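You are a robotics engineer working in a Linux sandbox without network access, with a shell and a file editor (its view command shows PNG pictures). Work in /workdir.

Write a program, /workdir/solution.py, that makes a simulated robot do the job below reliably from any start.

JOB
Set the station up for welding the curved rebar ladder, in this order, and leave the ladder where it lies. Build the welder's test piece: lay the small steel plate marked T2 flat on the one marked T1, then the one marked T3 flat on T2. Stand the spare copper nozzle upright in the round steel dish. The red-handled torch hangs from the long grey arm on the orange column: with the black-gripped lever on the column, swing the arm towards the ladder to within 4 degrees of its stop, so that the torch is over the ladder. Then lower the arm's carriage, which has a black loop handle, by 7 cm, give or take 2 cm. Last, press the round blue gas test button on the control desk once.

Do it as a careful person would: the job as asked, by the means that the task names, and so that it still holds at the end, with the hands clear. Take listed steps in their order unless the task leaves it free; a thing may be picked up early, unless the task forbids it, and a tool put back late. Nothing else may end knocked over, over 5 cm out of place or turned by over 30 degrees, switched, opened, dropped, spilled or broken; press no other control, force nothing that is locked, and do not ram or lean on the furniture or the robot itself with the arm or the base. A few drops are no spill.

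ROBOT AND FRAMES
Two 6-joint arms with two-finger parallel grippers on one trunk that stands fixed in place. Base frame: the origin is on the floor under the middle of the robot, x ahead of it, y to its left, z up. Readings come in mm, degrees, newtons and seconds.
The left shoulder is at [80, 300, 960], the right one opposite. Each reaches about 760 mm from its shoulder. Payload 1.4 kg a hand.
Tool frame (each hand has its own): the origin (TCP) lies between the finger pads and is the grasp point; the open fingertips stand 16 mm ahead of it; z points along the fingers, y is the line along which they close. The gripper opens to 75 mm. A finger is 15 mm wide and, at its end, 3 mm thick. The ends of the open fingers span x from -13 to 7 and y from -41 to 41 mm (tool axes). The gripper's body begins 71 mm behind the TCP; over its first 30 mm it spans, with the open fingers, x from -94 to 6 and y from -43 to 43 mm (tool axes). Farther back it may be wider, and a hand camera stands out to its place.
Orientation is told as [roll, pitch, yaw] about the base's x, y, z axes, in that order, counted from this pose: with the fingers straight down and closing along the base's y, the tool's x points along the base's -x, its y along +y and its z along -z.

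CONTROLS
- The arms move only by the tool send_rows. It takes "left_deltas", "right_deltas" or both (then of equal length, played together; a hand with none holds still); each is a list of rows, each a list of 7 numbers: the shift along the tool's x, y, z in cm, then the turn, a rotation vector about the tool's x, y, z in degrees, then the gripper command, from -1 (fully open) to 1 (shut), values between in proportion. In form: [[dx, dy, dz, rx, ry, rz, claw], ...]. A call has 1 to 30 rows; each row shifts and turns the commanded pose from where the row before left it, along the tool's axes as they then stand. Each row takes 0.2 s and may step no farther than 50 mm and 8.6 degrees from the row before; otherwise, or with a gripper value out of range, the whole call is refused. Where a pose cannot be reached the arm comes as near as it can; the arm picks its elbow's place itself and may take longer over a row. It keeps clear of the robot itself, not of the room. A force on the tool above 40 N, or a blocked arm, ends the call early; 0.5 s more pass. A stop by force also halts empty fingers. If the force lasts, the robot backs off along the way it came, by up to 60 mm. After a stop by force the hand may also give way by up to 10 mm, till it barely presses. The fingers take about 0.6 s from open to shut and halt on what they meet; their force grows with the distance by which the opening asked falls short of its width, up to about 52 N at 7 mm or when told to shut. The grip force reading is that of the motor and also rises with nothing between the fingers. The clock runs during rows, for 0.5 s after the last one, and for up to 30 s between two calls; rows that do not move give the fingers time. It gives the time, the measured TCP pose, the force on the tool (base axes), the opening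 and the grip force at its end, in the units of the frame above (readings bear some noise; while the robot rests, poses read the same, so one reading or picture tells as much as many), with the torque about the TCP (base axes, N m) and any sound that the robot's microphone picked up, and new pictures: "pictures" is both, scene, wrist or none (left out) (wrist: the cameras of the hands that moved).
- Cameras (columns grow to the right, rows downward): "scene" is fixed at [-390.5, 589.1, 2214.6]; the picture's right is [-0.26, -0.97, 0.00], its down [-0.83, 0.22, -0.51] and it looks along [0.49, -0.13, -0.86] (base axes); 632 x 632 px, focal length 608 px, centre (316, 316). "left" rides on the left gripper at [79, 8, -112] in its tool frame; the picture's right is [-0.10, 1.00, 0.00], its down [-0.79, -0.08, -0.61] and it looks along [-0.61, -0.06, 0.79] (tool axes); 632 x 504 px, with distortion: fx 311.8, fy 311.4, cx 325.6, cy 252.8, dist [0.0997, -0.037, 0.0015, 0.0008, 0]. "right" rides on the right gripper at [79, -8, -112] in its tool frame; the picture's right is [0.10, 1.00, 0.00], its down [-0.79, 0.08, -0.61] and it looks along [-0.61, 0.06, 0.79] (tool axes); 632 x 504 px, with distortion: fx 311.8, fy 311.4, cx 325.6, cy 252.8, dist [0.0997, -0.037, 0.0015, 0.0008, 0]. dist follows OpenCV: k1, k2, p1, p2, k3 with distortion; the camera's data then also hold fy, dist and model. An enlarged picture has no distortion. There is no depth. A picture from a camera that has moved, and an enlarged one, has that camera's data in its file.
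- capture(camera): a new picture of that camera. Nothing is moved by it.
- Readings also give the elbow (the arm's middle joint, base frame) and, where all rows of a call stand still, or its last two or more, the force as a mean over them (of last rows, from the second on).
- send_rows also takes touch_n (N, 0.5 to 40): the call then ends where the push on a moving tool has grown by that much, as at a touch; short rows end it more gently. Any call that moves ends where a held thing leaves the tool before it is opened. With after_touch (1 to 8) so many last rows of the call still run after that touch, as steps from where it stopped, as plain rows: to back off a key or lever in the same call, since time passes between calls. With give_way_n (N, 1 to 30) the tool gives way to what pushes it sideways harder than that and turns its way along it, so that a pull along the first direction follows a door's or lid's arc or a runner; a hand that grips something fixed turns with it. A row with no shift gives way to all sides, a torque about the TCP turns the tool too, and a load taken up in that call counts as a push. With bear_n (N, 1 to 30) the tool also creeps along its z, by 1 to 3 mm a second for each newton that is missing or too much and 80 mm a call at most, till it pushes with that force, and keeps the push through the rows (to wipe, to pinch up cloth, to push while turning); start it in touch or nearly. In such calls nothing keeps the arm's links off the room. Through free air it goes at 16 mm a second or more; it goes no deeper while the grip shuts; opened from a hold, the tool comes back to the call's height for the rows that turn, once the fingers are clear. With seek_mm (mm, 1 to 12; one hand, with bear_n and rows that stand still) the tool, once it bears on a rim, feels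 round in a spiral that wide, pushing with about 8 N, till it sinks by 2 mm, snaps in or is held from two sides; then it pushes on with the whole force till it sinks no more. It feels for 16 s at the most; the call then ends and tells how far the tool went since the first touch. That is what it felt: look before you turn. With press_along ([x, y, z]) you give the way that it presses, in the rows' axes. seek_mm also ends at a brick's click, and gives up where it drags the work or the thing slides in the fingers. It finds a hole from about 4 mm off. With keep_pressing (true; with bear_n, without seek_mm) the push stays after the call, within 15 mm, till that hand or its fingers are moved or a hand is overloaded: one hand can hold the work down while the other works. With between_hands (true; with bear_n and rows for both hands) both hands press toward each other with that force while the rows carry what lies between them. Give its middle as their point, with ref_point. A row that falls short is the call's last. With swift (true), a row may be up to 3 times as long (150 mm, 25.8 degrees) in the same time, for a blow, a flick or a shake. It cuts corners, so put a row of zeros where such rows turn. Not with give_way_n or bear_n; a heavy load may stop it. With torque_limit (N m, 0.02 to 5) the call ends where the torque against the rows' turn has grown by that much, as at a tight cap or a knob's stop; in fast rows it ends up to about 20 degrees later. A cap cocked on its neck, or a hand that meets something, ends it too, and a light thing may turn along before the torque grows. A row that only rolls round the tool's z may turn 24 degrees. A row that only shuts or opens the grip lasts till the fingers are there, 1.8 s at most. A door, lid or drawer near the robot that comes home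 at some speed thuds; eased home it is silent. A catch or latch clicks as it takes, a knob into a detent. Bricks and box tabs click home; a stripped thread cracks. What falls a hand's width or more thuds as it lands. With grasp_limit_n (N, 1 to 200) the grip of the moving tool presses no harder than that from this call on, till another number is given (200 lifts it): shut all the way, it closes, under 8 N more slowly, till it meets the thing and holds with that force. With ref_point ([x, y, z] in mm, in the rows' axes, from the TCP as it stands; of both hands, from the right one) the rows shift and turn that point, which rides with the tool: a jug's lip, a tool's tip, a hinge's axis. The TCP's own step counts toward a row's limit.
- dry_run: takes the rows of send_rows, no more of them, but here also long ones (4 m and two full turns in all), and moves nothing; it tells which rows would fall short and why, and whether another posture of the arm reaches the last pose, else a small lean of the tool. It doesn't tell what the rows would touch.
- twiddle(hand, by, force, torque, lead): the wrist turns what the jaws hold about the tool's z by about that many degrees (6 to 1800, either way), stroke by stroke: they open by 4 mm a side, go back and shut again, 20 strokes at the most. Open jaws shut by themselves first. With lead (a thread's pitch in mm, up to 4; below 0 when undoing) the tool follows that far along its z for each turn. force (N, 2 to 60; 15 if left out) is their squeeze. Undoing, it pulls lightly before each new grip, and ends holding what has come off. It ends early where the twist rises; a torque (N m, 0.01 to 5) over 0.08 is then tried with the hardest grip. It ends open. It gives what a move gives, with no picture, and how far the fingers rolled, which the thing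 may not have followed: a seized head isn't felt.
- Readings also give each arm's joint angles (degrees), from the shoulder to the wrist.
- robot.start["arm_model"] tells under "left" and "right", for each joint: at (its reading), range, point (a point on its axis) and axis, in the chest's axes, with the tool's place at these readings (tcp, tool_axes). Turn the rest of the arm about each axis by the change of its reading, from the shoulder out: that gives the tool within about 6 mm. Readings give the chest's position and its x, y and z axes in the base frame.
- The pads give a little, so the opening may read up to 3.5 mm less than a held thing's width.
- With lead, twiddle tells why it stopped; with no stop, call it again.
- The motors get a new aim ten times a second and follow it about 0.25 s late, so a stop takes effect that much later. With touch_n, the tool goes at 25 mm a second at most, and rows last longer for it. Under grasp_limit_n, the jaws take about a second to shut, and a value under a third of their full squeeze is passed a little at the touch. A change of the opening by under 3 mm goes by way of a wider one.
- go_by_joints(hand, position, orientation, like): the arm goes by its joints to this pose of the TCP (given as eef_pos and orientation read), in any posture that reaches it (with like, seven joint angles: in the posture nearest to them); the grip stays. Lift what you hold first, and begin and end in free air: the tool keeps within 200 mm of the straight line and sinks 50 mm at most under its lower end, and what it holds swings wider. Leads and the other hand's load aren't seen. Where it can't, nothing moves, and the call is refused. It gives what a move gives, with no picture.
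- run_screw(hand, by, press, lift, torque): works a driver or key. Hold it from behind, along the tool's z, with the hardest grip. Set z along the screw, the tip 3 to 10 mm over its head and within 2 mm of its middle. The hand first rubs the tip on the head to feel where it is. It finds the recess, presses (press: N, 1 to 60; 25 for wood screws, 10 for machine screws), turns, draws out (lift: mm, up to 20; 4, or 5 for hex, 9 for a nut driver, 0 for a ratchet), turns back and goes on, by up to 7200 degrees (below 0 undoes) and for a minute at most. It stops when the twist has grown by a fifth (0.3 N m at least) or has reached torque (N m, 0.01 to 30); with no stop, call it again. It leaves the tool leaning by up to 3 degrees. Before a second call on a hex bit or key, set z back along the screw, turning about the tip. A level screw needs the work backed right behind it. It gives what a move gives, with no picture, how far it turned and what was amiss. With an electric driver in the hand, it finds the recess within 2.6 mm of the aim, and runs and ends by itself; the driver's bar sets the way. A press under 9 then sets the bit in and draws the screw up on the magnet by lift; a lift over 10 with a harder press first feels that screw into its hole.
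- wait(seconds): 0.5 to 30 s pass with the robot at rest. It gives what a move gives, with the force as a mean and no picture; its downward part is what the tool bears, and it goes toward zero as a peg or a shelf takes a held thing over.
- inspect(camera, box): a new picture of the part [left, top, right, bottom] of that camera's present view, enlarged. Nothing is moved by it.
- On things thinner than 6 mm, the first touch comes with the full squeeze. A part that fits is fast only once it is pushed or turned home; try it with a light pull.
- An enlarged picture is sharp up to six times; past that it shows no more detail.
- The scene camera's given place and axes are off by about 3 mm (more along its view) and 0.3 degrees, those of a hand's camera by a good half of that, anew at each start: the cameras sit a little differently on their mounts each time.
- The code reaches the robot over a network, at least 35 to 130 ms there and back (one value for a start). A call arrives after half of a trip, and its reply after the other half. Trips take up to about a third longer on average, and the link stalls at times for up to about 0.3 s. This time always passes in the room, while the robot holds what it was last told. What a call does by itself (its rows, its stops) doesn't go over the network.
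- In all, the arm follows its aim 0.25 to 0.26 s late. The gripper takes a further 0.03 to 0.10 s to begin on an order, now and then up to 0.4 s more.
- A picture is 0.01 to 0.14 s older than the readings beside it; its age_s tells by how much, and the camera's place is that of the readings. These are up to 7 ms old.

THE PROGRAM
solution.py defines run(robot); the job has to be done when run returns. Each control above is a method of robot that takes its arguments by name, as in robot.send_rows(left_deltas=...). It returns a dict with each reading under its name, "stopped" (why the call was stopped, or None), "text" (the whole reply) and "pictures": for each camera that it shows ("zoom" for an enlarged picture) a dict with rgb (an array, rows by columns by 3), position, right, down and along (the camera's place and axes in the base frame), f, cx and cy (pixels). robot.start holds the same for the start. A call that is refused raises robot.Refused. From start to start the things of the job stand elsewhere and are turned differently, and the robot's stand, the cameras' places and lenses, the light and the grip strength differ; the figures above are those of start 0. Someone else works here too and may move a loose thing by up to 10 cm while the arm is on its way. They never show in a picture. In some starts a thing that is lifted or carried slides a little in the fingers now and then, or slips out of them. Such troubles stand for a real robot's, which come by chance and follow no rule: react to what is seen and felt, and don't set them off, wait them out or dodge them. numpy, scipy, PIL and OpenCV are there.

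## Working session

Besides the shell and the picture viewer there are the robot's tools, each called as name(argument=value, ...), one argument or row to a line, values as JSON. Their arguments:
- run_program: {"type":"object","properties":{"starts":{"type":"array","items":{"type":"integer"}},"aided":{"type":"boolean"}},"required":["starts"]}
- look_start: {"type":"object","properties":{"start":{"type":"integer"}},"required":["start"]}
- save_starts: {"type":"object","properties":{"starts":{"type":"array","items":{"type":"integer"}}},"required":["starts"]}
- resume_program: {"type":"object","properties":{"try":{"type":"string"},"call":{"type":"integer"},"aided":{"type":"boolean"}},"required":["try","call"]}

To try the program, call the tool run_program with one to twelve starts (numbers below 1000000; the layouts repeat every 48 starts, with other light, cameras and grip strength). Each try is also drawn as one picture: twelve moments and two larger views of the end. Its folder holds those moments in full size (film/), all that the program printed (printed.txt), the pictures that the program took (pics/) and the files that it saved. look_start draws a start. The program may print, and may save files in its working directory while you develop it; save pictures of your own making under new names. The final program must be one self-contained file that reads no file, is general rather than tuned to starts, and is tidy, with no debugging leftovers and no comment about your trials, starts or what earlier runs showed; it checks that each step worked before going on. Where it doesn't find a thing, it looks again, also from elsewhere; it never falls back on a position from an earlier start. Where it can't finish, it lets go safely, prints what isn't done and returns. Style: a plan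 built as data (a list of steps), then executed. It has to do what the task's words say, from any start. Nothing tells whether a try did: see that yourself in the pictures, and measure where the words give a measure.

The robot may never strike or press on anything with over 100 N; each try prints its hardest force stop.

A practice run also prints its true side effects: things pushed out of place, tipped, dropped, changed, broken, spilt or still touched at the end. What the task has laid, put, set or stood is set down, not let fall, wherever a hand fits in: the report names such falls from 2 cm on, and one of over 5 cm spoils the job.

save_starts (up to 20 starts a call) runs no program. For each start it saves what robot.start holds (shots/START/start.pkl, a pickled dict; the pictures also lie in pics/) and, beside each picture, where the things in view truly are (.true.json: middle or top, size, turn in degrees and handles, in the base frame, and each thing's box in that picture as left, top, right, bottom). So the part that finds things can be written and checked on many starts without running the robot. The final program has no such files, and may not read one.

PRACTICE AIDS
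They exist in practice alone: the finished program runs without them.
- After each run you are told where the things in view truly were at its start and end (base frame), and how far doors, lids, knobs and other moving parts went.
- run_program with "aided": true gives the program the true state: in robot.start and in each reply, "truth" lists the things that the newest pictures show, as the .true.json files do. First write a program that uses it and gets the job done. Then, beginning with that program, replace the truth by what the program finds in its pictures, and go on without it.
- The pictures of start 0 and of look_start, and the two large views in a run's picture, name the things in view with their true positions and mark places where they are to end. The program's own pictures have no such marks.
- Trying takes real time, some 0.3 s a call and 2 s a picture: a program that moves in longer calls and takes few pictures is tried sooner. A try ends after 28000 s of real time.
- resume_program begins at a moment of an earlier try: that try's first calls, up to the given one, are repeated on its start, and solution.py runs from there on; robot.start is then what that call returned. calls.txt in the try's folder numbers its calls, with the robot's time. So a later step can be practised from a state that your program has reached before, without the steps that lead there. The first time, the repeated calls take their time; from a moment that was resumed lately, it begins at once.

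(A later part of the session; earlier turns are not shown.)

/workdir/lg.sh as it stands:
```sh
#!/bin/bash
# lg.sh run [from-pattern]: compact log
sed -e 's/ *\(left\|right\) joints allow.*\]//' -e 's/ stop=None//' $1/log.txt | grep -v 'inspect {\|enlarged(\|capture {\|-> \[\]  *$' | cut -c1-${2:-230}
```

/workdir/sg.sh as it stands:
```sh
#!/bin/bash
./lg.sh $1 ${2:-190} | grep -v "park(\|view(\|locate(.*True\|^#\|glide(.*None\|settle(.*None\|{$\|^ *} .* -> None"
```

View /workdir/runs/027_start27/film.png

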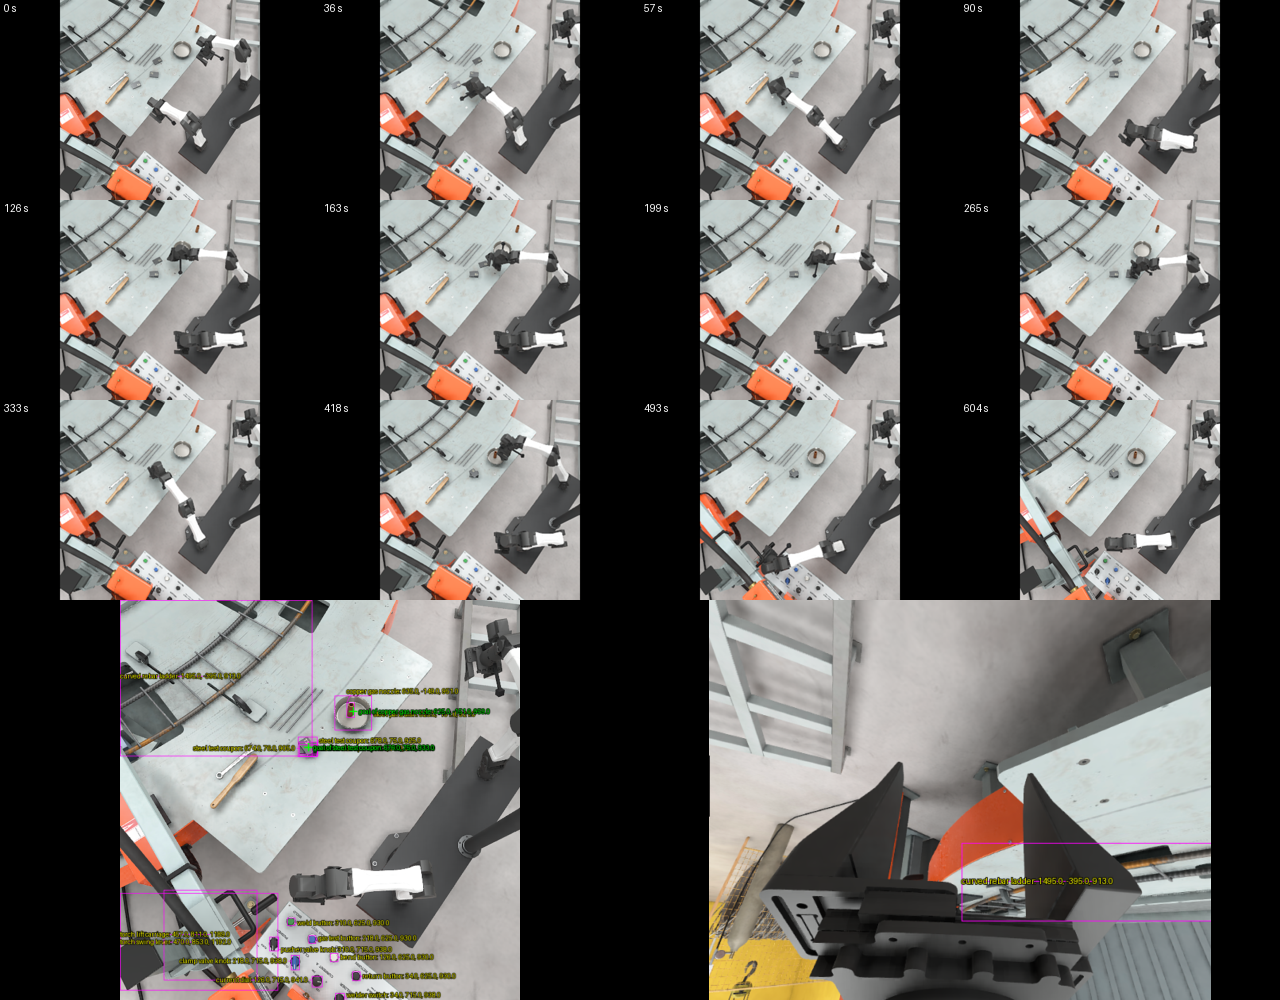

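```bash
cd /workdir && sed -n 427,556p runs/027_start27/log.txt | sed -e 's/ *\(left\|right\) joints allow.*\]//' -e 's/ stop=None//' | cut -c1-210
```

```text
put_on( nozzle dish ) {
 plan_move( nozzle arr(612, 4, 4) arr(612,) ) -> Move(2 right open=60 lean=48 at=[4.0, 0.0, 27.0] spot=None)  
 find( dish right ) {
#162 t=362.0 left rows=30 pos=[289.0, 430.4, 1113.1] F=[2.1, -0.4, 3.4] w=66.2 g=0.1
#163 t=364.2 left rows=8 pos=[203.5, 419.0, 1108.3] F=[1.4, -0.4, 1.8] w=66.2 g=0.2
  park( left ) -> None  
#164 t=369.8 right rows=24 pos=[547.7, -235.9, 1052.4] F=[-2.5, -1.7, -1.6] w=74.8 g=0.0
#165 capture {'camera': 'right'}
   view(right ) -> view165  
   locate( right view165 ) -> True  
  view( right ) -> view165  
  take_note( [dish] [view165 [628.9,-235.9,900.0] 150] ) -> [dish] dish<630.1 -237.6 900.0 y0 t0.0> 
 } find -> right  
 find( nozzle right ) {
  park( left ) -> None  
#166 t=373.2 right rows=10 pos=[570.9, -448.5, 1050.7] F=[-11.0, 2.1, -5.2] w=74.8 g=0.1
#167 capture {'camera': 'right'}
   view(right ) -> view167  
   locate( right view167 ) -> True  
  view( right ) -> view167  
  take_note( [nozzle] [view167 [647.8,-477.9,900.0] 150] ) -> [nozzle] nozzle<646.2 -479.6 900.0 y0 t0.0> 
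 } find -> right  
 plan_move( nozzle arr(612, 4, 4) arr(612,) ) -> Move(2 right open=60 lean=40 at=[2.0, 0.0, 27.0] spot=None)  [2s]
 park( left ) -> None  
 pick( nozzle Move(2 right open=60 lean=40 at=[2.0, 0.0, 27.0] spot=None) ) {
#168 t=377.4 right rows=2 pos=[570.6, -450.5, 1051.4] F=[-6.1, 1.3, -1.1] w=59.7 g=0.1
#169 t=383.2 right rows=26 pos=[618.7, -466.7, 1038.3] F=[4.8, -1.9, 3.7] w=59.7 g=0.1
#170 t=384.0 right rows=1 pos=[611.1, -468.1, 1015.6] F=[-1.7, 0.0, -0.3] w=59.7 g=0.1
#171 t=384.8 right rows=1 pos=[610.3, -465.1, 1016.6] F=[-7.7, 2.3, -4.6] w=59.7 g=0.0
  settle(right 3 ) -> None [-0.5,0.6,0.7,0.0,-0.2,0.1] calls=2 
#172 capture {'camera': 'right'}
   view(right ) -> view172  
   locate( right view172 ) -> True  
  view( right ) -> view172  
    fit view172 <646.2 -479.6 900.0 y-20 t0.0> -> Fit(<645.6 -478.8 901.4 y-20 t0.0> sup=0.98 shown=1.00) moved [-0.9,0.6,1.4,0.0,0.0,-0.0]
  home_in( right view172 nozzle ) -> True  
#173 t=387.9 right rows=9 pos=[635.6, -475.9, 961.7] F=[-0.7, 0.4, 1.0] w=59.7 g=0.1
  glide(right <642.6 -477.7 943.8 y160 t140.0> pace=8) -> None off[-0.1,-0.8,5.4] 
#174 t=388.7 right rows=1 pos=[636.5, -475.1, 956.2] F=[-13.4, 3.9, -4.3] w=59.7 g=0.0
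  settle(right 1.50 ) -> None [-0.6,0.3,0.5,-0.1,-0.4,-0.0] calls=1 
#175 t=390.5 right rows=2 pos=[639.7, -475.9, 957.7] F=[6.0, -1.8, 3.4] w=22.4 g=55.3
#176 t=392.7 right rows=8 pos=[628.3, -472.8, 1009.0] F=[-9.8, 2.6, -4.8] w=20.1 g=55.0
  glide(right <642.6 -477.7 953.8 y160 t140.0> <635.4 -475.1 997.9 y160 t140.0> pace=8) -> None off[-0.6,-0.1,-1.5] 
  settle(right 4 ) -> None [1.4,-0.3,0.8,0.0,-0.2,-0.0] calls=0 
#177 capture {'camera': 'right'}
  view(right ) -> view177  
    fit view177 <634.8 -475.2 996.4 y160 t139.8> -> Fit(<632.5 -474.2 994.6 y160 t140.4> sup=0.80 shown=0.47) moved [3.1,0.1,-0.2,-0.0,0.6,0.0]
  check_hold( view177 ) -> None Load(nozzle [26.6,0.0,34.8,-0.0,-139.6,-0.0]) 
 } pick -> None  
 deliver( dish ) {
  best_goal( arr(612, 4, 4) arr(612,) ) -> <630.1 -237.6 914.0 y10 t0.0>  
  carry( <630.1 -237.6 914.0 y10 t0.0> ) {
#178 t=396.9 right rows=16 pos=[615.2, -244.9, 1014.9] F=[1.7, -1.1, -1.3] w=20.0 g=54.6
#179 t=397.7 right rows=1 pos=[614.9, -241.0, 1016.1] F=[2.0, -1.5, -4.0] w=20.0 g=54.9
#180 t=398.5 right rows=1 pos=[614.9, -223.8, 1028.5] F=[6.5, 1.0, 1.3] w=20.0 g=54.7
#181 t=399.4 right rows=1 pos=[616.0, -225.1, 1029.0] F=[11.6, 1.9, 3.7] w=20.1 g=54.7
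#182 t=400.4 right rows=1 pos=[614.9, -231.4, 1028.3] F=[5.5, 0.4, 1.2] w=20.1 g=54.7
#183 t=401.1 right rows=1 pos=[615.6, -232.9, 1027.2] F=[3.2, 0.3, 1.9] w=20.1 g=55.5
   settle(right 3 ) -> None [-1.9,0.3,-1.7,-0.3,-0.3,0.1] calls=5 
#184 capture {'camera': 'right'}
    view(right ) -> view184  
    locate( right view184 ) -> True  
   view( right ) -> view184  
     fit view184 <620.2 -237.3 1016.9 y-170 t139.2> -> Fit(<618.1 -237.7 1014.2 y-170 t139.7> sup=0.80 shown=0.47) moved [3.4,0.0,0.7,0.0,0.5,-0.0]
   check_hold( view184 ) -> None Load(nozzle [26.6,0.0,34.8,-0.0,-139.6,-0.0]) 
  } carry -> view184  
    fit view184 <630.1 -237.6 900.0 y0 t0.0> -> Fit(<633.6 -237.4 900.0 y0 t0.0> sup=0.11 shown=0.66) moved [3.5,0.2,0.0,0.0,0.0,0.0]
  home_in( right view184 dish ) -> False  
  take_note( [dish] [view184 [630.1,-237.6,900.0] 130] ) -> [dish] dish<627.1 -154.6 900.0 y0 t0.0> 
  best_goal( arr(612, 4, 4) arr(612,) ) -> <627.1 -154.6 914.0 y20 t0.0>  
  carry( <627.1 -154.6 914.0 y20 t0.0> ) {
#185 t=403.9 right rows=6 pos=[614.4, -151.8, 1024.9] F=[11.1, 2.2, 4.2] w=20.0 g=54.9
   settle(right 3 ) -> None [-1.9,0.1,-1.2,-0.2,-0.4,0.2] calls=0 
#186 capture {'camera': 'right'}
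    view(right ) -> view186  
    locate( right view186 ) -> True  
   view( right ) -> view186  
     fit view186 <618.8 -160.0 1012.1 y-160 t139.3> -> Fit(<617.8 -160.1 1010.0 y-160 t139.7> sup=0.73 shown=0.45) moved [2.1,0.3,1.0,-0.0,0.3,0.0]
   check_hold( view186 ) -> None Load(nozzle [26.6,0.0,34.8,-0.0,-139.6,-0.0]) 
  } carry -> view186  
    fit view186 <627.1 -154.6 900.0 y0 t0.0> -> Fit(<627.2 -156.2 900.0 y0 t0.0> sup=0.80 shown=0.68) moved [0.1,-1.6,0.0,0.0,0.0,0.0]
  home_in( right view186 dish ) -> True  
  best_goal( arr(612, 4, 4) arr(612,) ) -> <627.2 -156.2 914.0 y20 t0.0>  
  set_down( <627.2 -156.2 914.0 y20 t0.0> ) {
#187 t=406.6 right rows=6 pos=[626.8, -147.6, 996.0] F=[-0.2, -0.5, 1.9] w=20.0 g=55.0
   glide(right <625.0 -157.0 967.7 y-160 t139.6> pace=8) -> None off[6.9,1.0,15.0] 
#188 t=407.6 right rows=1 pos=[625.9, -147.5, 994.8] F=[-10.0, -2.0, -1.8] w=20.0 g=54.9
#189 t=408.4 right rows=1 pos=[625.8, -147.4, 994.4] F=[-4.7, -1.2, 1.2] w=20.0 g=54.4
#190 t=409.2 right rows=1 pos=[626.0, -147.4, 993.9] F=[-4.9, -2.2, 3.5] w=20.0 g=55.4
#191 t=410.0 right rows=1 pos=[625.9, -147.1, 993.6] F=[-1.6, -0.1, 6.0] w=20.0 g=55.0
#192 t=410.8 right rows=1 pos=[626.0, -147.6, 993.0] F=[-2.6, -0.4, 6.8] w=20.0 g=55.2
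#193 t=411.6 right rows=1 pos=[625.7, -147.1, 992.6] F=[-0.9, -0.5, 9.7] w=20.0 g=55.0
#194 t=412.4 right rows=1 pos=[625.5, -146.9, 991.9] F=[-5.6, -1.9, 7.1] w=20.0 g=55.3
   settle(right 1.50 ) -> None [-11.5,-0.4,-4.6,0.2,-2.7,-0.1] calls=7 
#195 t=413.9 right rows=4 pos=[625.0, -147.3, 992.0] F=[0.0, 0.4, 12.0] w=20.0 g=55.5
   glide(right <625.0 -157.0 953.7 y-160 t139.6> pace=4) -> None off[5.3,1.3,24.9] 
#196 t=415.1 right rows=3 pos=[624.7, -148.6, 993.4] F=[-0.8, -0.5, 7.8] w=20.0 g=55.1
#197 t=416.3 right rows=2 pos=[600.4, -155.6, 947.2] F=[-1.1, 0.2, 1.0] w=59.9 g=0.1
#198 t=418.3 right rows=7 pos=[567.8, -165.0, 978.9] F=[-7.1, -1.8, -4.1] w=59.9 g=0.0
   glide(right <597.5 -167.0 1022.0 y-160 t139.6> pace=8) -> None off[-26.9,-6.9,-53.2] 
  } set_down -> None  
 } deliver -> None  
 find( nozzle right ) {
  park( left ) -> None  
#199 t=423.5 right rows=22 pos=[516.2, -176.1, 996.2] F=[4.1, 0.9, 1.4] w=59.9 g=0.1
#200 go_by_joints {'hand': 'right', 'position': [516.2, -176.1, 996.2], 'orientation': [-26.2, -9.4, 82.2], 'like': [21.6, 24.5, 0.0, 75.6, 52.6, 95.1, -59.7]}
 find( nozzle right ) RAISED Trouble('the right arm fell short of its aim')
put_on( nozzle dish ) RAISED Trouble('the right arm fell short of its aim')
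recover( ) {
#201 t=425.3 right rows=1 pos=[514.9, -175.9, 992.5] F=[-3.0, -1.6, -2.6] w=59.9 g=0.0
#202 t=426.6 right rows=2 pos=[514.9, -176.0, 992.6] F=[-0.2, -0.3, 0.0] w=75.1 g=0.1
#203 t=429.2 right rows=10 pos=[493.8, -180.9, 1093.3] F=[-6.6, -3.9, -5.8] w=75.1 g=0.0
 glide(right <518.1 -186.6 986.7 y-99 t156.8> <496.8 -191.0 1082.3 y-99 t156.8> ) -> None off[-0.2,0.3,0.0] 
#204 t=430.2 right rows=2 pos=[493.9, -180.9, 1093.4] F=[-5.4, -3.2, -3.8] w=75.1 g=0.2
} recover -> None  
put_on( nozzle dish ) {
 find( nozzle ) {
  park( left ) -> None  
#205 t=433.4 right rows=12 pos=[538.8, -169.1, 1049.7] F=[5.0, 2.2, 3.3] w=75.1 g=0.1
#206 capture {'camera': 'right'}
   view(right ) -> view206  
   locate( right view206 ) -> True  
  view( right ) -> view206  
  take_note( [nozzle] [view206 [627.2,-156.2,914.0] 150] ) -> [nozzle] nozzle<638.4 -154.4 914.0 y0 t0.0> 
 } find -> right  
} put_on -> None  
swing_boom( ) {
#207 t=436.1 left rows=2 pos=[202.2, 418.9, 1106.3] F=[1.1, -1.4, -1.7] w=75.0 g=0.0
#208 t=441.8 right rows=25 pos=[306.4, -505.8, 1066.1] F=[2.8, -1.6, 2.2] w=75.1 g=0.1
 park( right ) -> None  
```

```bash
cd /workdir && python3 t26.py runs/027_start27 2>&1 | tail -12; python3 sv.py runs/027_start27 172 177 184 186; cat sv.py; cat t26.py
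```

```text
runs/027_start27
  40 -> None Load(T2 [1.7,0.0,23.7,95.2,-95.2,-47.9])  | steel te [724.0, 236.0, 932.0] tilt 1 | [713. 240. 946.] ('sup=1.00 shown=0.60)', '[-1.4,-0.0,0.9,-0.0,4.1,0.0]')
  43 -> None Load(T2 [1.7,0.0,23.7,95.2,-95.2,-47.9])  | steel te [670.0, 86.0, 942.0] tilt 1 | [662.  92. 954.] ('sup=0.73 shown=0.58)', '[-0.5,-0.1,-1.4,0.0,-1.7,0.0]')
  107 -> None Load(T3 [0.4,0.0,23.9,95.3,-95.3,-47.9])  | steel te [637.0, -91.0, 931.0] tilt 1 | [627. -83. 948.] ('sup=0.85 shown=0.57)', '[-0.7,-0.2,0.3,-0.0,-0.3,-0.0]')
  112 -> None Load(T3 [0.4,0.0,23.9,95.3,-95.3,-47.9])  | steel te [591.0, 0.0, 933.0] tilt 1 | [582. -15. 946.] ('sup=0.92 shown=0.58)', '[-0.9,-0.0,1.3,-0.0,4.2,0.0]')
  142 -> None Load(T3 [9.5,0.0,13.3,-0.0,-129.0,-0.0])  | steel te [596.0, 5.0, 937.0] tilt 0 | [597.   7. 950.] ('sup=0.95 shown=0.41)', '[-1.2,-0.3,0.4,0.0,0.0,-0.0]')
  145 -> None Load(T3 [9.5,0.0,13.3,-0.0,-129.0,-0.0])  | steel te [671.0, 75.0, 955.0] tilt 0 | [670.  73. 965.] ('sup=0.89 shown=0.41)', '[-1.3,-0.3,0.5,-0.0,-0.1,-0.0]')
  177 -> None Load(nozzle [26.6,0.0,34.8,-0.0,-139.6,-0.0])  | copper g [633.0, -470.0, 962.0] tilt 2 | [ 635. -475.  996.] ('sup=0.80 shown=0.47)', '[3.1,0.1,-0.2,-0.0,0.6,0.0]')
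  184 -> None Load(nozzle [26.6,0.0,34.8,-0.0,-139.6,-0.0])  | copper g [621.0, -231.0, 982.0] tilt 1 | [ 620. -237. 1017.] ('sup=0.80 shown=0.47)', '[3.4,0.0,0.7,0.0,0.5,-0.0]')
  186 -> None Load(nozzle [26.6,0.0,34.8,-0.0,-139.6,-0.0])  | copper g [620.0, -154.0, 979.0] tilt 1 | [ 619. -160. 1012.] ('sup=0.73 shown=0.45)', '[2.1,0.3,1.0,-0.0,0.3,0.0]')
"""sv.py run n1 n2 ...: montage of saved views with their fits drawn."""
import sys, cv2, numpy as np, core, dev_trace
run = sys.argv[1]; ims = []
for n in sys.argv[2:]:
    v = dev_trace.load(f'{run}/views/{n}.pkl'); im = v.rgb.copy()
    edge = cv2.morphologyEx(v.valid, cv2.MORPH_GRADIENT, np.ones((2, 2))) > 0; im[edge] = (0, 120, 255)
    for samples, before, after in getattr(v, 'fits', []):
        for pose, c in ((before, (255, 255, 0)), (after, (255, 0, 0))):
            for p in v.project(core.apply(pose, samples[:, :3])):
                if 0 <= p[0] < im.shape[1] - 1 and 0 <= p[1] < im.shape[0] - 1: im[int(round(p[1])), int(round(p[0]))] = c
    im = cv2.resize(im, (632, 504)) if im.shape[:2] != (504, 632) else im
    cv2.putText(im, n, (5, 20), 0, 0.7, (255, 255, 0), 2); ims.append(im)
while len(ims) % 2: ims.append(np.zeros_like(ims[0]))
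cv2.imwrite('v/m.png', np.vstack([np.hstack(ims[i:i + 2]) for i in range(0, len(ims), 2)])[..., ::-1])
"""truth of the held thing at every check_hold"""
import dev_trace, core, re, sys, numpy as np
from core import *
for run in sys.argv[1:]:
    print(run)
    lines=open(f'{run}/log.txt').read().split('\n')
    last=None
    for i,l in enumerate(lines):
        m=re.search(r'fit view(\d+) <(\S+) (\S+) (\S+) .*-> (Fit.*?\)) moved (\S+)',l)
        if m and (last is None or last[0]!=m[1]): last=(m[1],np.array([float(m[k]) for k in (2,3,4)]),m[5][m[5].index('sup'):],m[6])
        m=re.search(r'check_hold\( view(\d+) \) (.*)',l)
        if m:
            v=dev_trace.load(f'{run}/views/{m[1]}.pkl')
            eye=v.eye
            ts=[t for t in (v.truth or []) if 'coupon' in t['name'] or 'nozzle' in t['name']]
            ts.sort(key=lambda t:length(np.array(t['centre'])-eye))
            t=ts[0] if ts else {}
            print(' ',m[1],m[2][:70],'|',t.get('name','')[:8],t.get('centre'),'tilt',t.get('tilt'),'|',last[1].round() if last and last[0]==m[1] else '',last[2:] if last and last[0]==m[1] else '')
```

View /workdir/v/m.png

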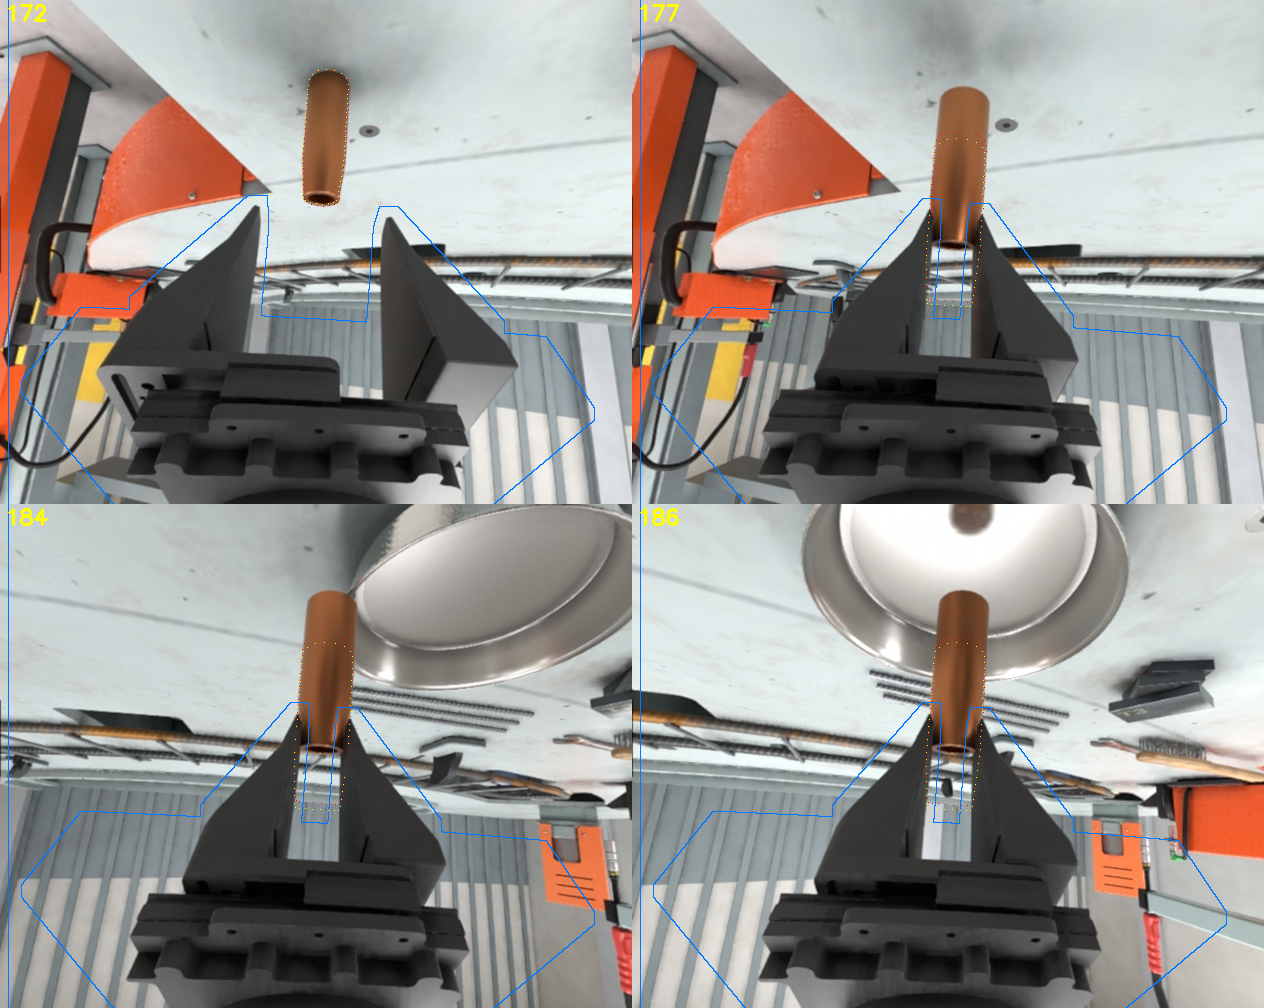

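```bash
cd /workdir && grep -H "leant" runs/0[12]*/log.txt | sed -e 's/ *\(left\|right\) joints allow.*\]//' -e 's/ stop=None//' | cut -c1-220; grep -n "slip\|left the tool" runs/023_start1/log.txt | cut -c1-250; cat dev_trace.py | head -120
```

```text
runs/023_start1/log.txt:#290 t=643.9 left rows=30 pos=[347.7, 589.5, 1129.3] F=[2.2, 4.7, 4.2] w=74.7 g=0.1 | the left forearm leant on something, up to 10 N
runs/023_start10/log.txt:#167 t=308.4 left rows=30 pos=[339.9, 598.0, 1138.7] F=[2.9, 3.8, 3.4] w=74.8 g=0.1 | the left forearm leant on something, up to 6 N
runs/023_start18/log.txt:#200 t=404.4 left rows=30 pos=[344.2, 582.6, 1120.6] F=[5.2, 6.4, 6.2] w=74.9 g=0.0 | the left forearm leant on something, up to 5 N
runs/027_start18/log.txt:#202 t=398.0 left rows=30 pos=[347.2, 583.1, 1119.4] F=[-1.5, -1.1, -2.9] w=74.7 g=0.1 | the left forearm leant on something, up to 7 N
runs/027_start27/log.txt:#243 t=505.3 left rows=5 pos=[374.8, 634.7, 1071.9] F=[-1.6, -9.2, -4.7] w=75.1 g=0.1 | the left forearm leant on something, up to 6 N
runs/027_start27/log.txt:#244 t=512.1 left rows=30 pos=[350.1, 585.4, 1121.2] F=[1.1, 1.9, 1.5] w=75.1 g=0.1 | the left forearm leant on something, up to 8 N
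101:#46 t=71.9 left rows=11 pos=[623.6, -9.5, 982.2] F=[-2.6, 0.7, -0.8] w=0.1 g=39.9 stop=stopped in row 8 (left hand): the held thing left the tool; the commanded pose is now the measured one  left joints allow a turn about the tool's z of: [150.0,
103:  carry( <575.3 -64.2 910.0 y-4 t0.0> ) RAISED Trouble('the left arm was stopped: stopped in row 8 (left hand): the held thing left the tool; the commanded pose is now the measured one')
104: deliver( T1 ) RAISED Trouble('the left arm was stopped: stopped in row 8 (left hand): the held thing left the tool; the commanded pose is now the measured one')
105:put_on( T2 T1 ) RAISED Trouble('the left arm was stopped: stopped in row 8 (left hand): the held thing left the tool; the commanded pose is now the measured one')
185:#79 t=148.5 left rows=10 pos=[584.2, -73.9, 1000.7] F=[2.8, -3.0, 1.9] w=0.0 g=39.5 stop=stopped in row 10 (left hand): the held thing left the tool; the commanded pose is now the measured one  left joints allow a turn about the tool's z of: [40.
187:  carry( <575.6 -64.2 910.0 y-4 t0.0> ) RAISED Trouble('the left arm was stopped: stopped in row 10 (left hand): the held thing left the tool; the commanded pose is now the measured one')
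188: deliver( T1 ) RAISED Trouble('the left arm was stopped: stopped in row 10 (left hand): the held thing left the tool; the commanded pose is now the measured one')
189:put_on( T2 T1 ) RAISED Trouble('the left arm was stopped: stopped in row 10 (left hand): the held thing left the tool; the commanded pose is now the measured one')
"""Wraps functions of core so that a try leaves a trace and its views."""
import core, pickle, time, functools, traceback, os, cv2
import numpy as np
from devlog import Log
def brief(x):
    if isinstance(x, core.Arm): return x.side
    if isinstance(x, core.View): return f'view{getattr(x,"no","")}'
    if isinstance(x, (core.Cell, core.Surface)): return ''
    if isinstance(x, core.Move): return f'Move({x.cost:.0f} {x.arm.side} open={x.opening} lean={np.degrees(np.arccos(-x.tool[2,2])):.0f} at={core.place_of(x.tool@core.FINGERTIP).round().tolist()} spot={brief(x.spot)})'
    if isinstance(x, core.Load): return f'Load({x.name} {brief(core.to_vector(x.held))})'
    if isinstance(x, core.Fit): return f'Fit({brief(x.pose)} sup={x.support:.2f} shown={x.shown:.2f})'
    if isinstance(x, np.ndarray):
        if x.shape == (4, 4):
            tilt = np.degrees(np.arccos(np.clip(x[2, 2], -1, 1)))
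            return '<%.1f %.1f %.1f y%.0f t%.1f>' % (*x[:3, 3], core.yaw_of(x), tilt)
        return str(x.round(1).tolist()).replace(' ', '') if x.size < 8 else f'arr{x.shape}'
    if isinstance(x, (list, tuple, set)): return '[' + ' '.join(brief(y) for y in list(x)[:8]) + ']'
    if isinstance(x, float): return f'{x:.2f}'
    if callable(x): return getattr(x, '__name__', 'f')
    return str(x)
def attach(robot, names):
    robot = Log(robot); depth = [0]; os.makedirs('views', exist_ok=True); robot.views = []
    def wrap(owner, name):
        fn = getattr(owner, name, None)
        if fn is None: return
        @functools.wraps(fn)
        def w(*a, **k):
            head = ' ' * depth[0] + f"{name}({' '.join(brief(x) for x in a)} {' '.join(f'{p}={brief(v)}' for p, v in k.items())})"
            n, t = robot.n, time.process_time(); big = name in BIG
            if big: robot.say(head + ' {')
            depth[0] += 1
            try: r = fn(*a, **k)
            except Exception as e:
                robot.say(head, 'RAISED', repr(e)); raise
            finally: depth[0] -= 1
            if isinstance(r, core.View) and not hasattr(r, 'no'):
                r.no = robot.n; robot.views.append((r, robot.last.get('truth')))
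            extra = ''
            if name == 'settle': extra = brief(core.to_vector(core.inverse(a[0].aimed_pose()) @ a[0].true_pose())) + f' calls={robot.n - n}'
            if name == 'glide': extra = 'off' + brief(core.place_of(a[0].true_pose()) - core.place_of(a[0].aimed_pose()))
            if name == 'check_hold': extra = brief(a[0].load)
            if name == 'take_note': extra = ' '.join(f'{k}{brief(a[0].places[k])}' for k in r)
            dt = time.process_time() - t
            robot.say((' ' * depth[0] + '} ' + name) if big else head, '->', brief(r), extra, f'[{dt:.0f}s]' if dt > 2 else '')
            return r
        setattr(owner, name, w)
    for n in names:
        o, _, f = n.rpartition('.')
        wrap(getattr(core, o) if o else core, f)
    core.PLAN[:] = [s._replace(act=getattr(core, s.act.__name__)) for s in core.PLAN]
    robot.joints = []; send = core.Arm.send
    def send2(arm, aims, pace, rest=0):
        try: send(arm, aims, pace, rest)
        finally: robot.joints.append((robot.n, arm.side, arm.led.copy(), arm.aim.copy(), arm.joints.copy(), arm.opening, arm.grip, len(aims), pace))
    core.Arm.send = send2
    fo = core.fit_outline
    def fit_outline(view, outline, pose, free, spans):
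        r = fo(view, outline, pose, free, spans)
        if len(spans) >= 4: robot.say(' ' * depth[0], 'fit', brief(view), brief(pose), '->', brief(r), 'moved', brief(core.to_vector(core.inverse(pose) @ r.pose))); view.fits = getattr(view, 'fits', []) + [(np.array(outline(r.pose, view)), pose, r.pose)]
        return r
    core.fit_outline = fit_outline
    return robot
BIG = {'put_on', 'deliver', 'put_aside', 'see_boom', 'grip_bar', 'pick', 'carry', 'set_down', 'find', 'survey', 'push', 'swing_boom', 'lower_carriage', 'press_button', 'stack', 'stand_nozzle', 'recover', 'work_bar', 'right_nozzle'}
NAMES = list(BIG - {'find', 'survey'}) + ['Cell.find', 'Cell.survey', 'Cell.take_note', 'Cell.enlarged', 'Cell.park', 'Cell.view', 'Arm.view', 'Arm.settle', 'Arm.glide', 'Surface.locate', 'plan_move', 'best_goal', 'check_hold', 'read_swing', 'read_handle', 'find_button', 'plan_push', 'home_in', 'let_down']
def dump(robot, cell=None):
    pickle.dump(robot.joints, open('joints.pkl', 'wb'))
    for v, truth in robot.views:
        ok, png = cv2.imencode('.png', v.rgb); d = dict(v.__dict__); d['rgb'] = png; d['valid'] = np.packbits(v.valid); d['truth'] = truth; d.pop('grey', None)
        pickle.dump(d, open(f'views/{v.no}.pkl', 'wb'))
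def load(path):
    d = pickle.load(open(path, 'rb')); v = core.View.__new__(core.View); d['rgb'] = cv2.imdecode(d['rgb'], 1)
    d['valid'] = np.unpackbits(d['valid'])[:d['rgb'].shape[0] * d['rgb'].shape[1]].reshape(d['rgb'].shape[:2]); v.__dict__.update(d); v.grey = np.log(core.blur(v.rgb.mean(2) + 12, 0.8)); return v
```

```bash
cd /workdir && ./sg.sh runs/027_start28 | head -70; ls runs/027_start27/film
```

```text
 take_note( [T1 T2 T3 nozzle dish] [view5 [439.9,-480.1,900.0] 150] [view6 [440.1,-250.1,900.0] 150] [view7 [440.3,-20.1,900.0] 150] [view8 [440.5,209.9,900.0] 150] [view9 [440.7,439.9,900.0
} survey -> [dish nozzle T1 T3 T2]  [6s]
 plan_move( T2 arr(180, 4, 4) arr(180,) ) -> Move(12 right open=75.0 lean=51 at=[0.0, 4.0, 2.0] spot=None)  
  take_note( [T1] [view18 [679.4,-100.8,900.0] 150] ) -> [T1] T1<679.6 -100.5 900.0 y85 t0.0> 
 } find -> right  
  take_note( [T2] [view20 [530.9,-47.6,900.0] 150] ) -> [T2] T2<531.2 -47.5 900.0 y162 t0.0> 
 } find -> right  
 plan_move( T2 arr(180, 4, 4) arr(180,) ) -> Move(12 right open=75.0 lean=48 at=[0.0, 3.0, 1.0] spot=None)  
    fit view24 <531.2 -47.5 900.0 y-18 t0.0> -> Fit(<531.6 -46.3 899.3 y-19 t0.0> sup=0.98 shown=1.00) moved [0.1,1.3,-0.7,0.0,0.0,-0.2]
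  home_in( right view24 T2 ) -> True  
    fit view42 <527.0 -55.2 947.0 y-109 t132.6> -> Fit(<527.4 -55.1 945.8 y-109 t133.3> sup=0.95 shown=0.59) moved [0.7,-0.4,1.0,0.0,0.7,0.0]
  check_hold( view42 ) -> None Load(T2 [4.1,-0.0,14.7,99.6,-99.6,-43.2]) 
  best_goal( arr(180, 4, 4) arr(180,) ) -> <679.6 -100.5 910.0 y-95 t0.0>  
     fit view45 <668.0 -100.9 951.7 y175 t133.7> -> Fit(<667.7 -100.1 950.8 y175 t132.9> sup=0.98 shown=0.60) moved [0.9,0.9,0.4,-0.0,-0.8,-0.0]
   check_hold( view45 ) -> None Load(T2 [4.1,-0.0,14.7,99.6,-99.6,-43.2]) 
  } carry -> view45  
    fit view45 <679.6 -100.5 900.0 y85 t0.0> -> Fit(<681.4 -100.5 899.5 y85 t0.0> sup=0.88 shown=1.00) moved [0.2,-1.8,-0.5,0.0,0.0,-0.0]
  home_in( right view45 T1 ) -> True  
  best_goal( arr(180, 4, 4) arr(180,) ) -> <681.4 -100.5 910.0 y-95 t0.0>  
  take_note( [T2] [view60 [681.4,-100.5,910.0] 150] ) -> [T2] T2<684.2 -101.0 910.0 y86 t0.0> 
 } find -> right  
 plan_move( T3 arr(180, 4, 4) arr(180,) ) -> Move(43 right open=75.0 lean=35 at=[-0.0, -7.0, 2.0] spot=<566.2 -140.2 900.0 y-75 t0.0>)  [12s]
  take_note( [T3] [view62 [652.9,-196.8,900.0] 150] ) -> [T3] T3<653.4 -196.3 900.0 y130 t0.0> 
 } find -> right  
 plan_move( T3 arr(180, 4, 4) arr(180,) ) -> Move(43 right open=75.0 lean=35 at=[-0.0, -7.0, 2.0] spot=<566.2 -140.2 900.0 y-75 t0.0>)  [12s]
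    fit view68 <653.4 -196.3 900.0 y-50 t0.0> -> Fit(<654.7 -195.3 898.7 y-50 t0.0> sup=1.00 shown=1.00) moved [0.1,1.6,-1.3,0.0,0.0,-0.1]
  home_in( right view68 T3 ) -> True  
  glide(right <646.8 -201.9 928.6 y-140 t145.0> <644.2 -204.1 949.5 y-140 t145.0> pace=8) RAISED Trouble('the right hand cannot reach along its way')
 pick( T3 Move(43 right open=75.0 lean=35 at=[-0.0, -7.0, 2.0] spot=<566.2 -140.2 900.0 y-75 t0.0>) ) RAISED Trouble('the right hand cannot reach along its way')
put_on( T3 T2 ) RAISED Trouble('the right hand cannot reach along its way')
  best_goal( arr(480, 4, 4) arr(480,) ) -> <386.1 -220.1 900.0 y-75 t0.0>  
  carry( <386.1 -220.1 900.0 y-75 t0.0> ) RAISED Trouble('the right arm was stopped: stopped in row 8 (right hand): the held thing left the tool; the commanded pose is now the measured one')
 put_aside( ) RAISED Trouble('the right arm was stopped: stopped in row 8 (right hand): the held thing left the tool; the commanded pose is now the measured one')
  take_note( [T3] [view81 [591.3,-204.3,900.0] 150] ) -> [T3] T3<633.2 -200.2 900.0 y130 t0.0> [2s]
 } find -> right  [3s]
 plan_move( T3 arr(180, 4, 4) arr(180,) ) -> Move(17 right open=66.0 lean=54 at=[5.0, 0.0, 2.0] spot=None)  
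  take_note( [T2] [view83 [684.2,-101.0,910.0] 150] ) -> [T2] T2<683.9 -101.1 910.0 y86 t0.0> 
 } find -> right  
  take_note( [T3] [view85 [633.2,-200.2,900.0] 150] ) -> [T3] T3<634.1 -200.7 900.0 y130 t0.0> 
 } find -> right  [3s]
 plan_move( T3 arr(180, 4, 4) arr(180,) ) -> Move(16 right open=66.0 lean=51 at=[-3.0, 0.0, 2.0] spot=None)  
    fit view89 <634.1 -200.7 900.0 y-50 t0.0> -> Fit(<633.8 -198.4 900.3 y-50 t0.0> sup=1.00 shown=1.00) moved [-1.9,1.3,0.3,0.0,0.0,-0.2]
  home_in( right view89 T3 ) -> True  
    fit view106 <623.6 -184.5 947.6 y130 t129.6> -> Fit(<622.9 -183.6 949.8 y130 t127.2> sup=0.71 shown=0.42) moved [-1.0,0.1,-2.3,0.0,-2.3,0.0]
  check_hold( view106 ) -> None Load(T3 [5.1,0.0,18.9,-0.0,-129.0,-0.0]) 
  best_goal( arr(180, 4, 4) arr(180,) ) -> <683.9 -101.1 920.0 y46 t0.0>  
     fit view110 <670.3 -110.3 964.0 y-134 t129.6> -> Fit(<670.3 -110.2 965.1 y-134 t129.4> sup=0.80 shown=0.42) moved [-1.0,0.0,-0.6,-0.0,-0.3,-0.0]
   check_hold( view110 ) -> None Load(T3 [5.1,0.0,18.9,-0.0,-129.0,-0.0]) 
  } carry -> view110  
    fit view110 <683.9 -101.1 910.0 y86 t0.0> -> Fit(<683.2 -102.7 910.7 y85 t0.0> sup=0.83 shown=1.00) moved [-1.6,0.5,0.7,0.0,0.0,-1.5]
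  home_in( right view110 T2 ) -> True  
  best_goal( arr(180, 4, 4) arr(180,) ) -> <683.2 -102.7 920.0 y45 t0.0>  
  take_note( [T3] [view121 [683.2,-102.7,920.0] 150] ) -> [T3] T3<686.3 -103.4 920.0 y44 t0.0> 
 } find -> right  
 plan_move( nozzle arr(612, 4, 4) arr(612,) ) -> Move(3 right open=60 lean=55 at=[5.0, 0.0, 27.0] spot=None)  [3s]
  take_note( [dish] [view123 [500.2,-327.4,900.0] 150] ) -> [dish] dish<499.9 -327.6 900.0 y0 t0.0> 
 } find -> right  
  take_note( [nozzle] [view126 [709.5,-525.4,900.0] 150] ) -> [nozzle] nozzle<708.2 -525.6 900.0 y0 t0.0> 
 } find -> right  
 plan_move( nozzle arr(612, 4, 4) arr(612,) ) -> Move(3 right open=60 lean=55 at=[5.0, 0.0, 27.0] spot=None)  [3s]
    fit view133 <708.2 -525.6 900.0 y-20 t0.0> -> Fit(<706.5 -525.1 901.0 y-20 t0.0> sup=0.94 shown=1.00) moved [-1.8,-0.1,1.0,0.0,0.0,-0.0]
  home_in( right view133 nozzle ) -> True  
    fit view139 <692.2 -520.1 993.2 y160 t125.3> -> Fit(<693.2 -520.4 993.1 y160 t125.6> sup=0.81 shown=0.44) moved [-0.5,0.1,0.9,-0.0,0.4,0.0]
  check_hold( view139 ) -> None Load(nozzle [31.9,0.0,27.0,-0.0,-125.1,-0.0]) 
  best_goal( arr(612, 4, 4) arr(612,) ) -> <499.9 -327.6 914.0 y0 t0.0>  
     fit view143 <484.6 -328.8 1004.8 y-180 t125.5> -> Fit(<486.0 -328.7 1004.6 y-180 t125.6> sup=0.85 shown=0.44) moved [-0.7,0.1,1.2,0.0,0.1,0.0]
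   check_hold( view143 ) -> None Load(nozzle [31.9,0.0,27.0,-0.0,-125.1,-0.0]) 
  } carry -> view143  
    fit view143 <499.9 -327.6 900.0 y0 t0.0> -> Fit(<498.2 -327.1 900.0 y0 t0.0> sup=0.86 shown=0.71) moved [-1.8,0.6,0.0,0.0,0.0,0.0]
  home_in( right view143 dish ) -> True  
00_0s.png
01_36s.png
02_57s.png
03_90s.png
04_126s.png
05_163s.png
06_199s.png
07_265s.png
08_333s.png
09_418s.png
10_493s.png
11_604s.png
```

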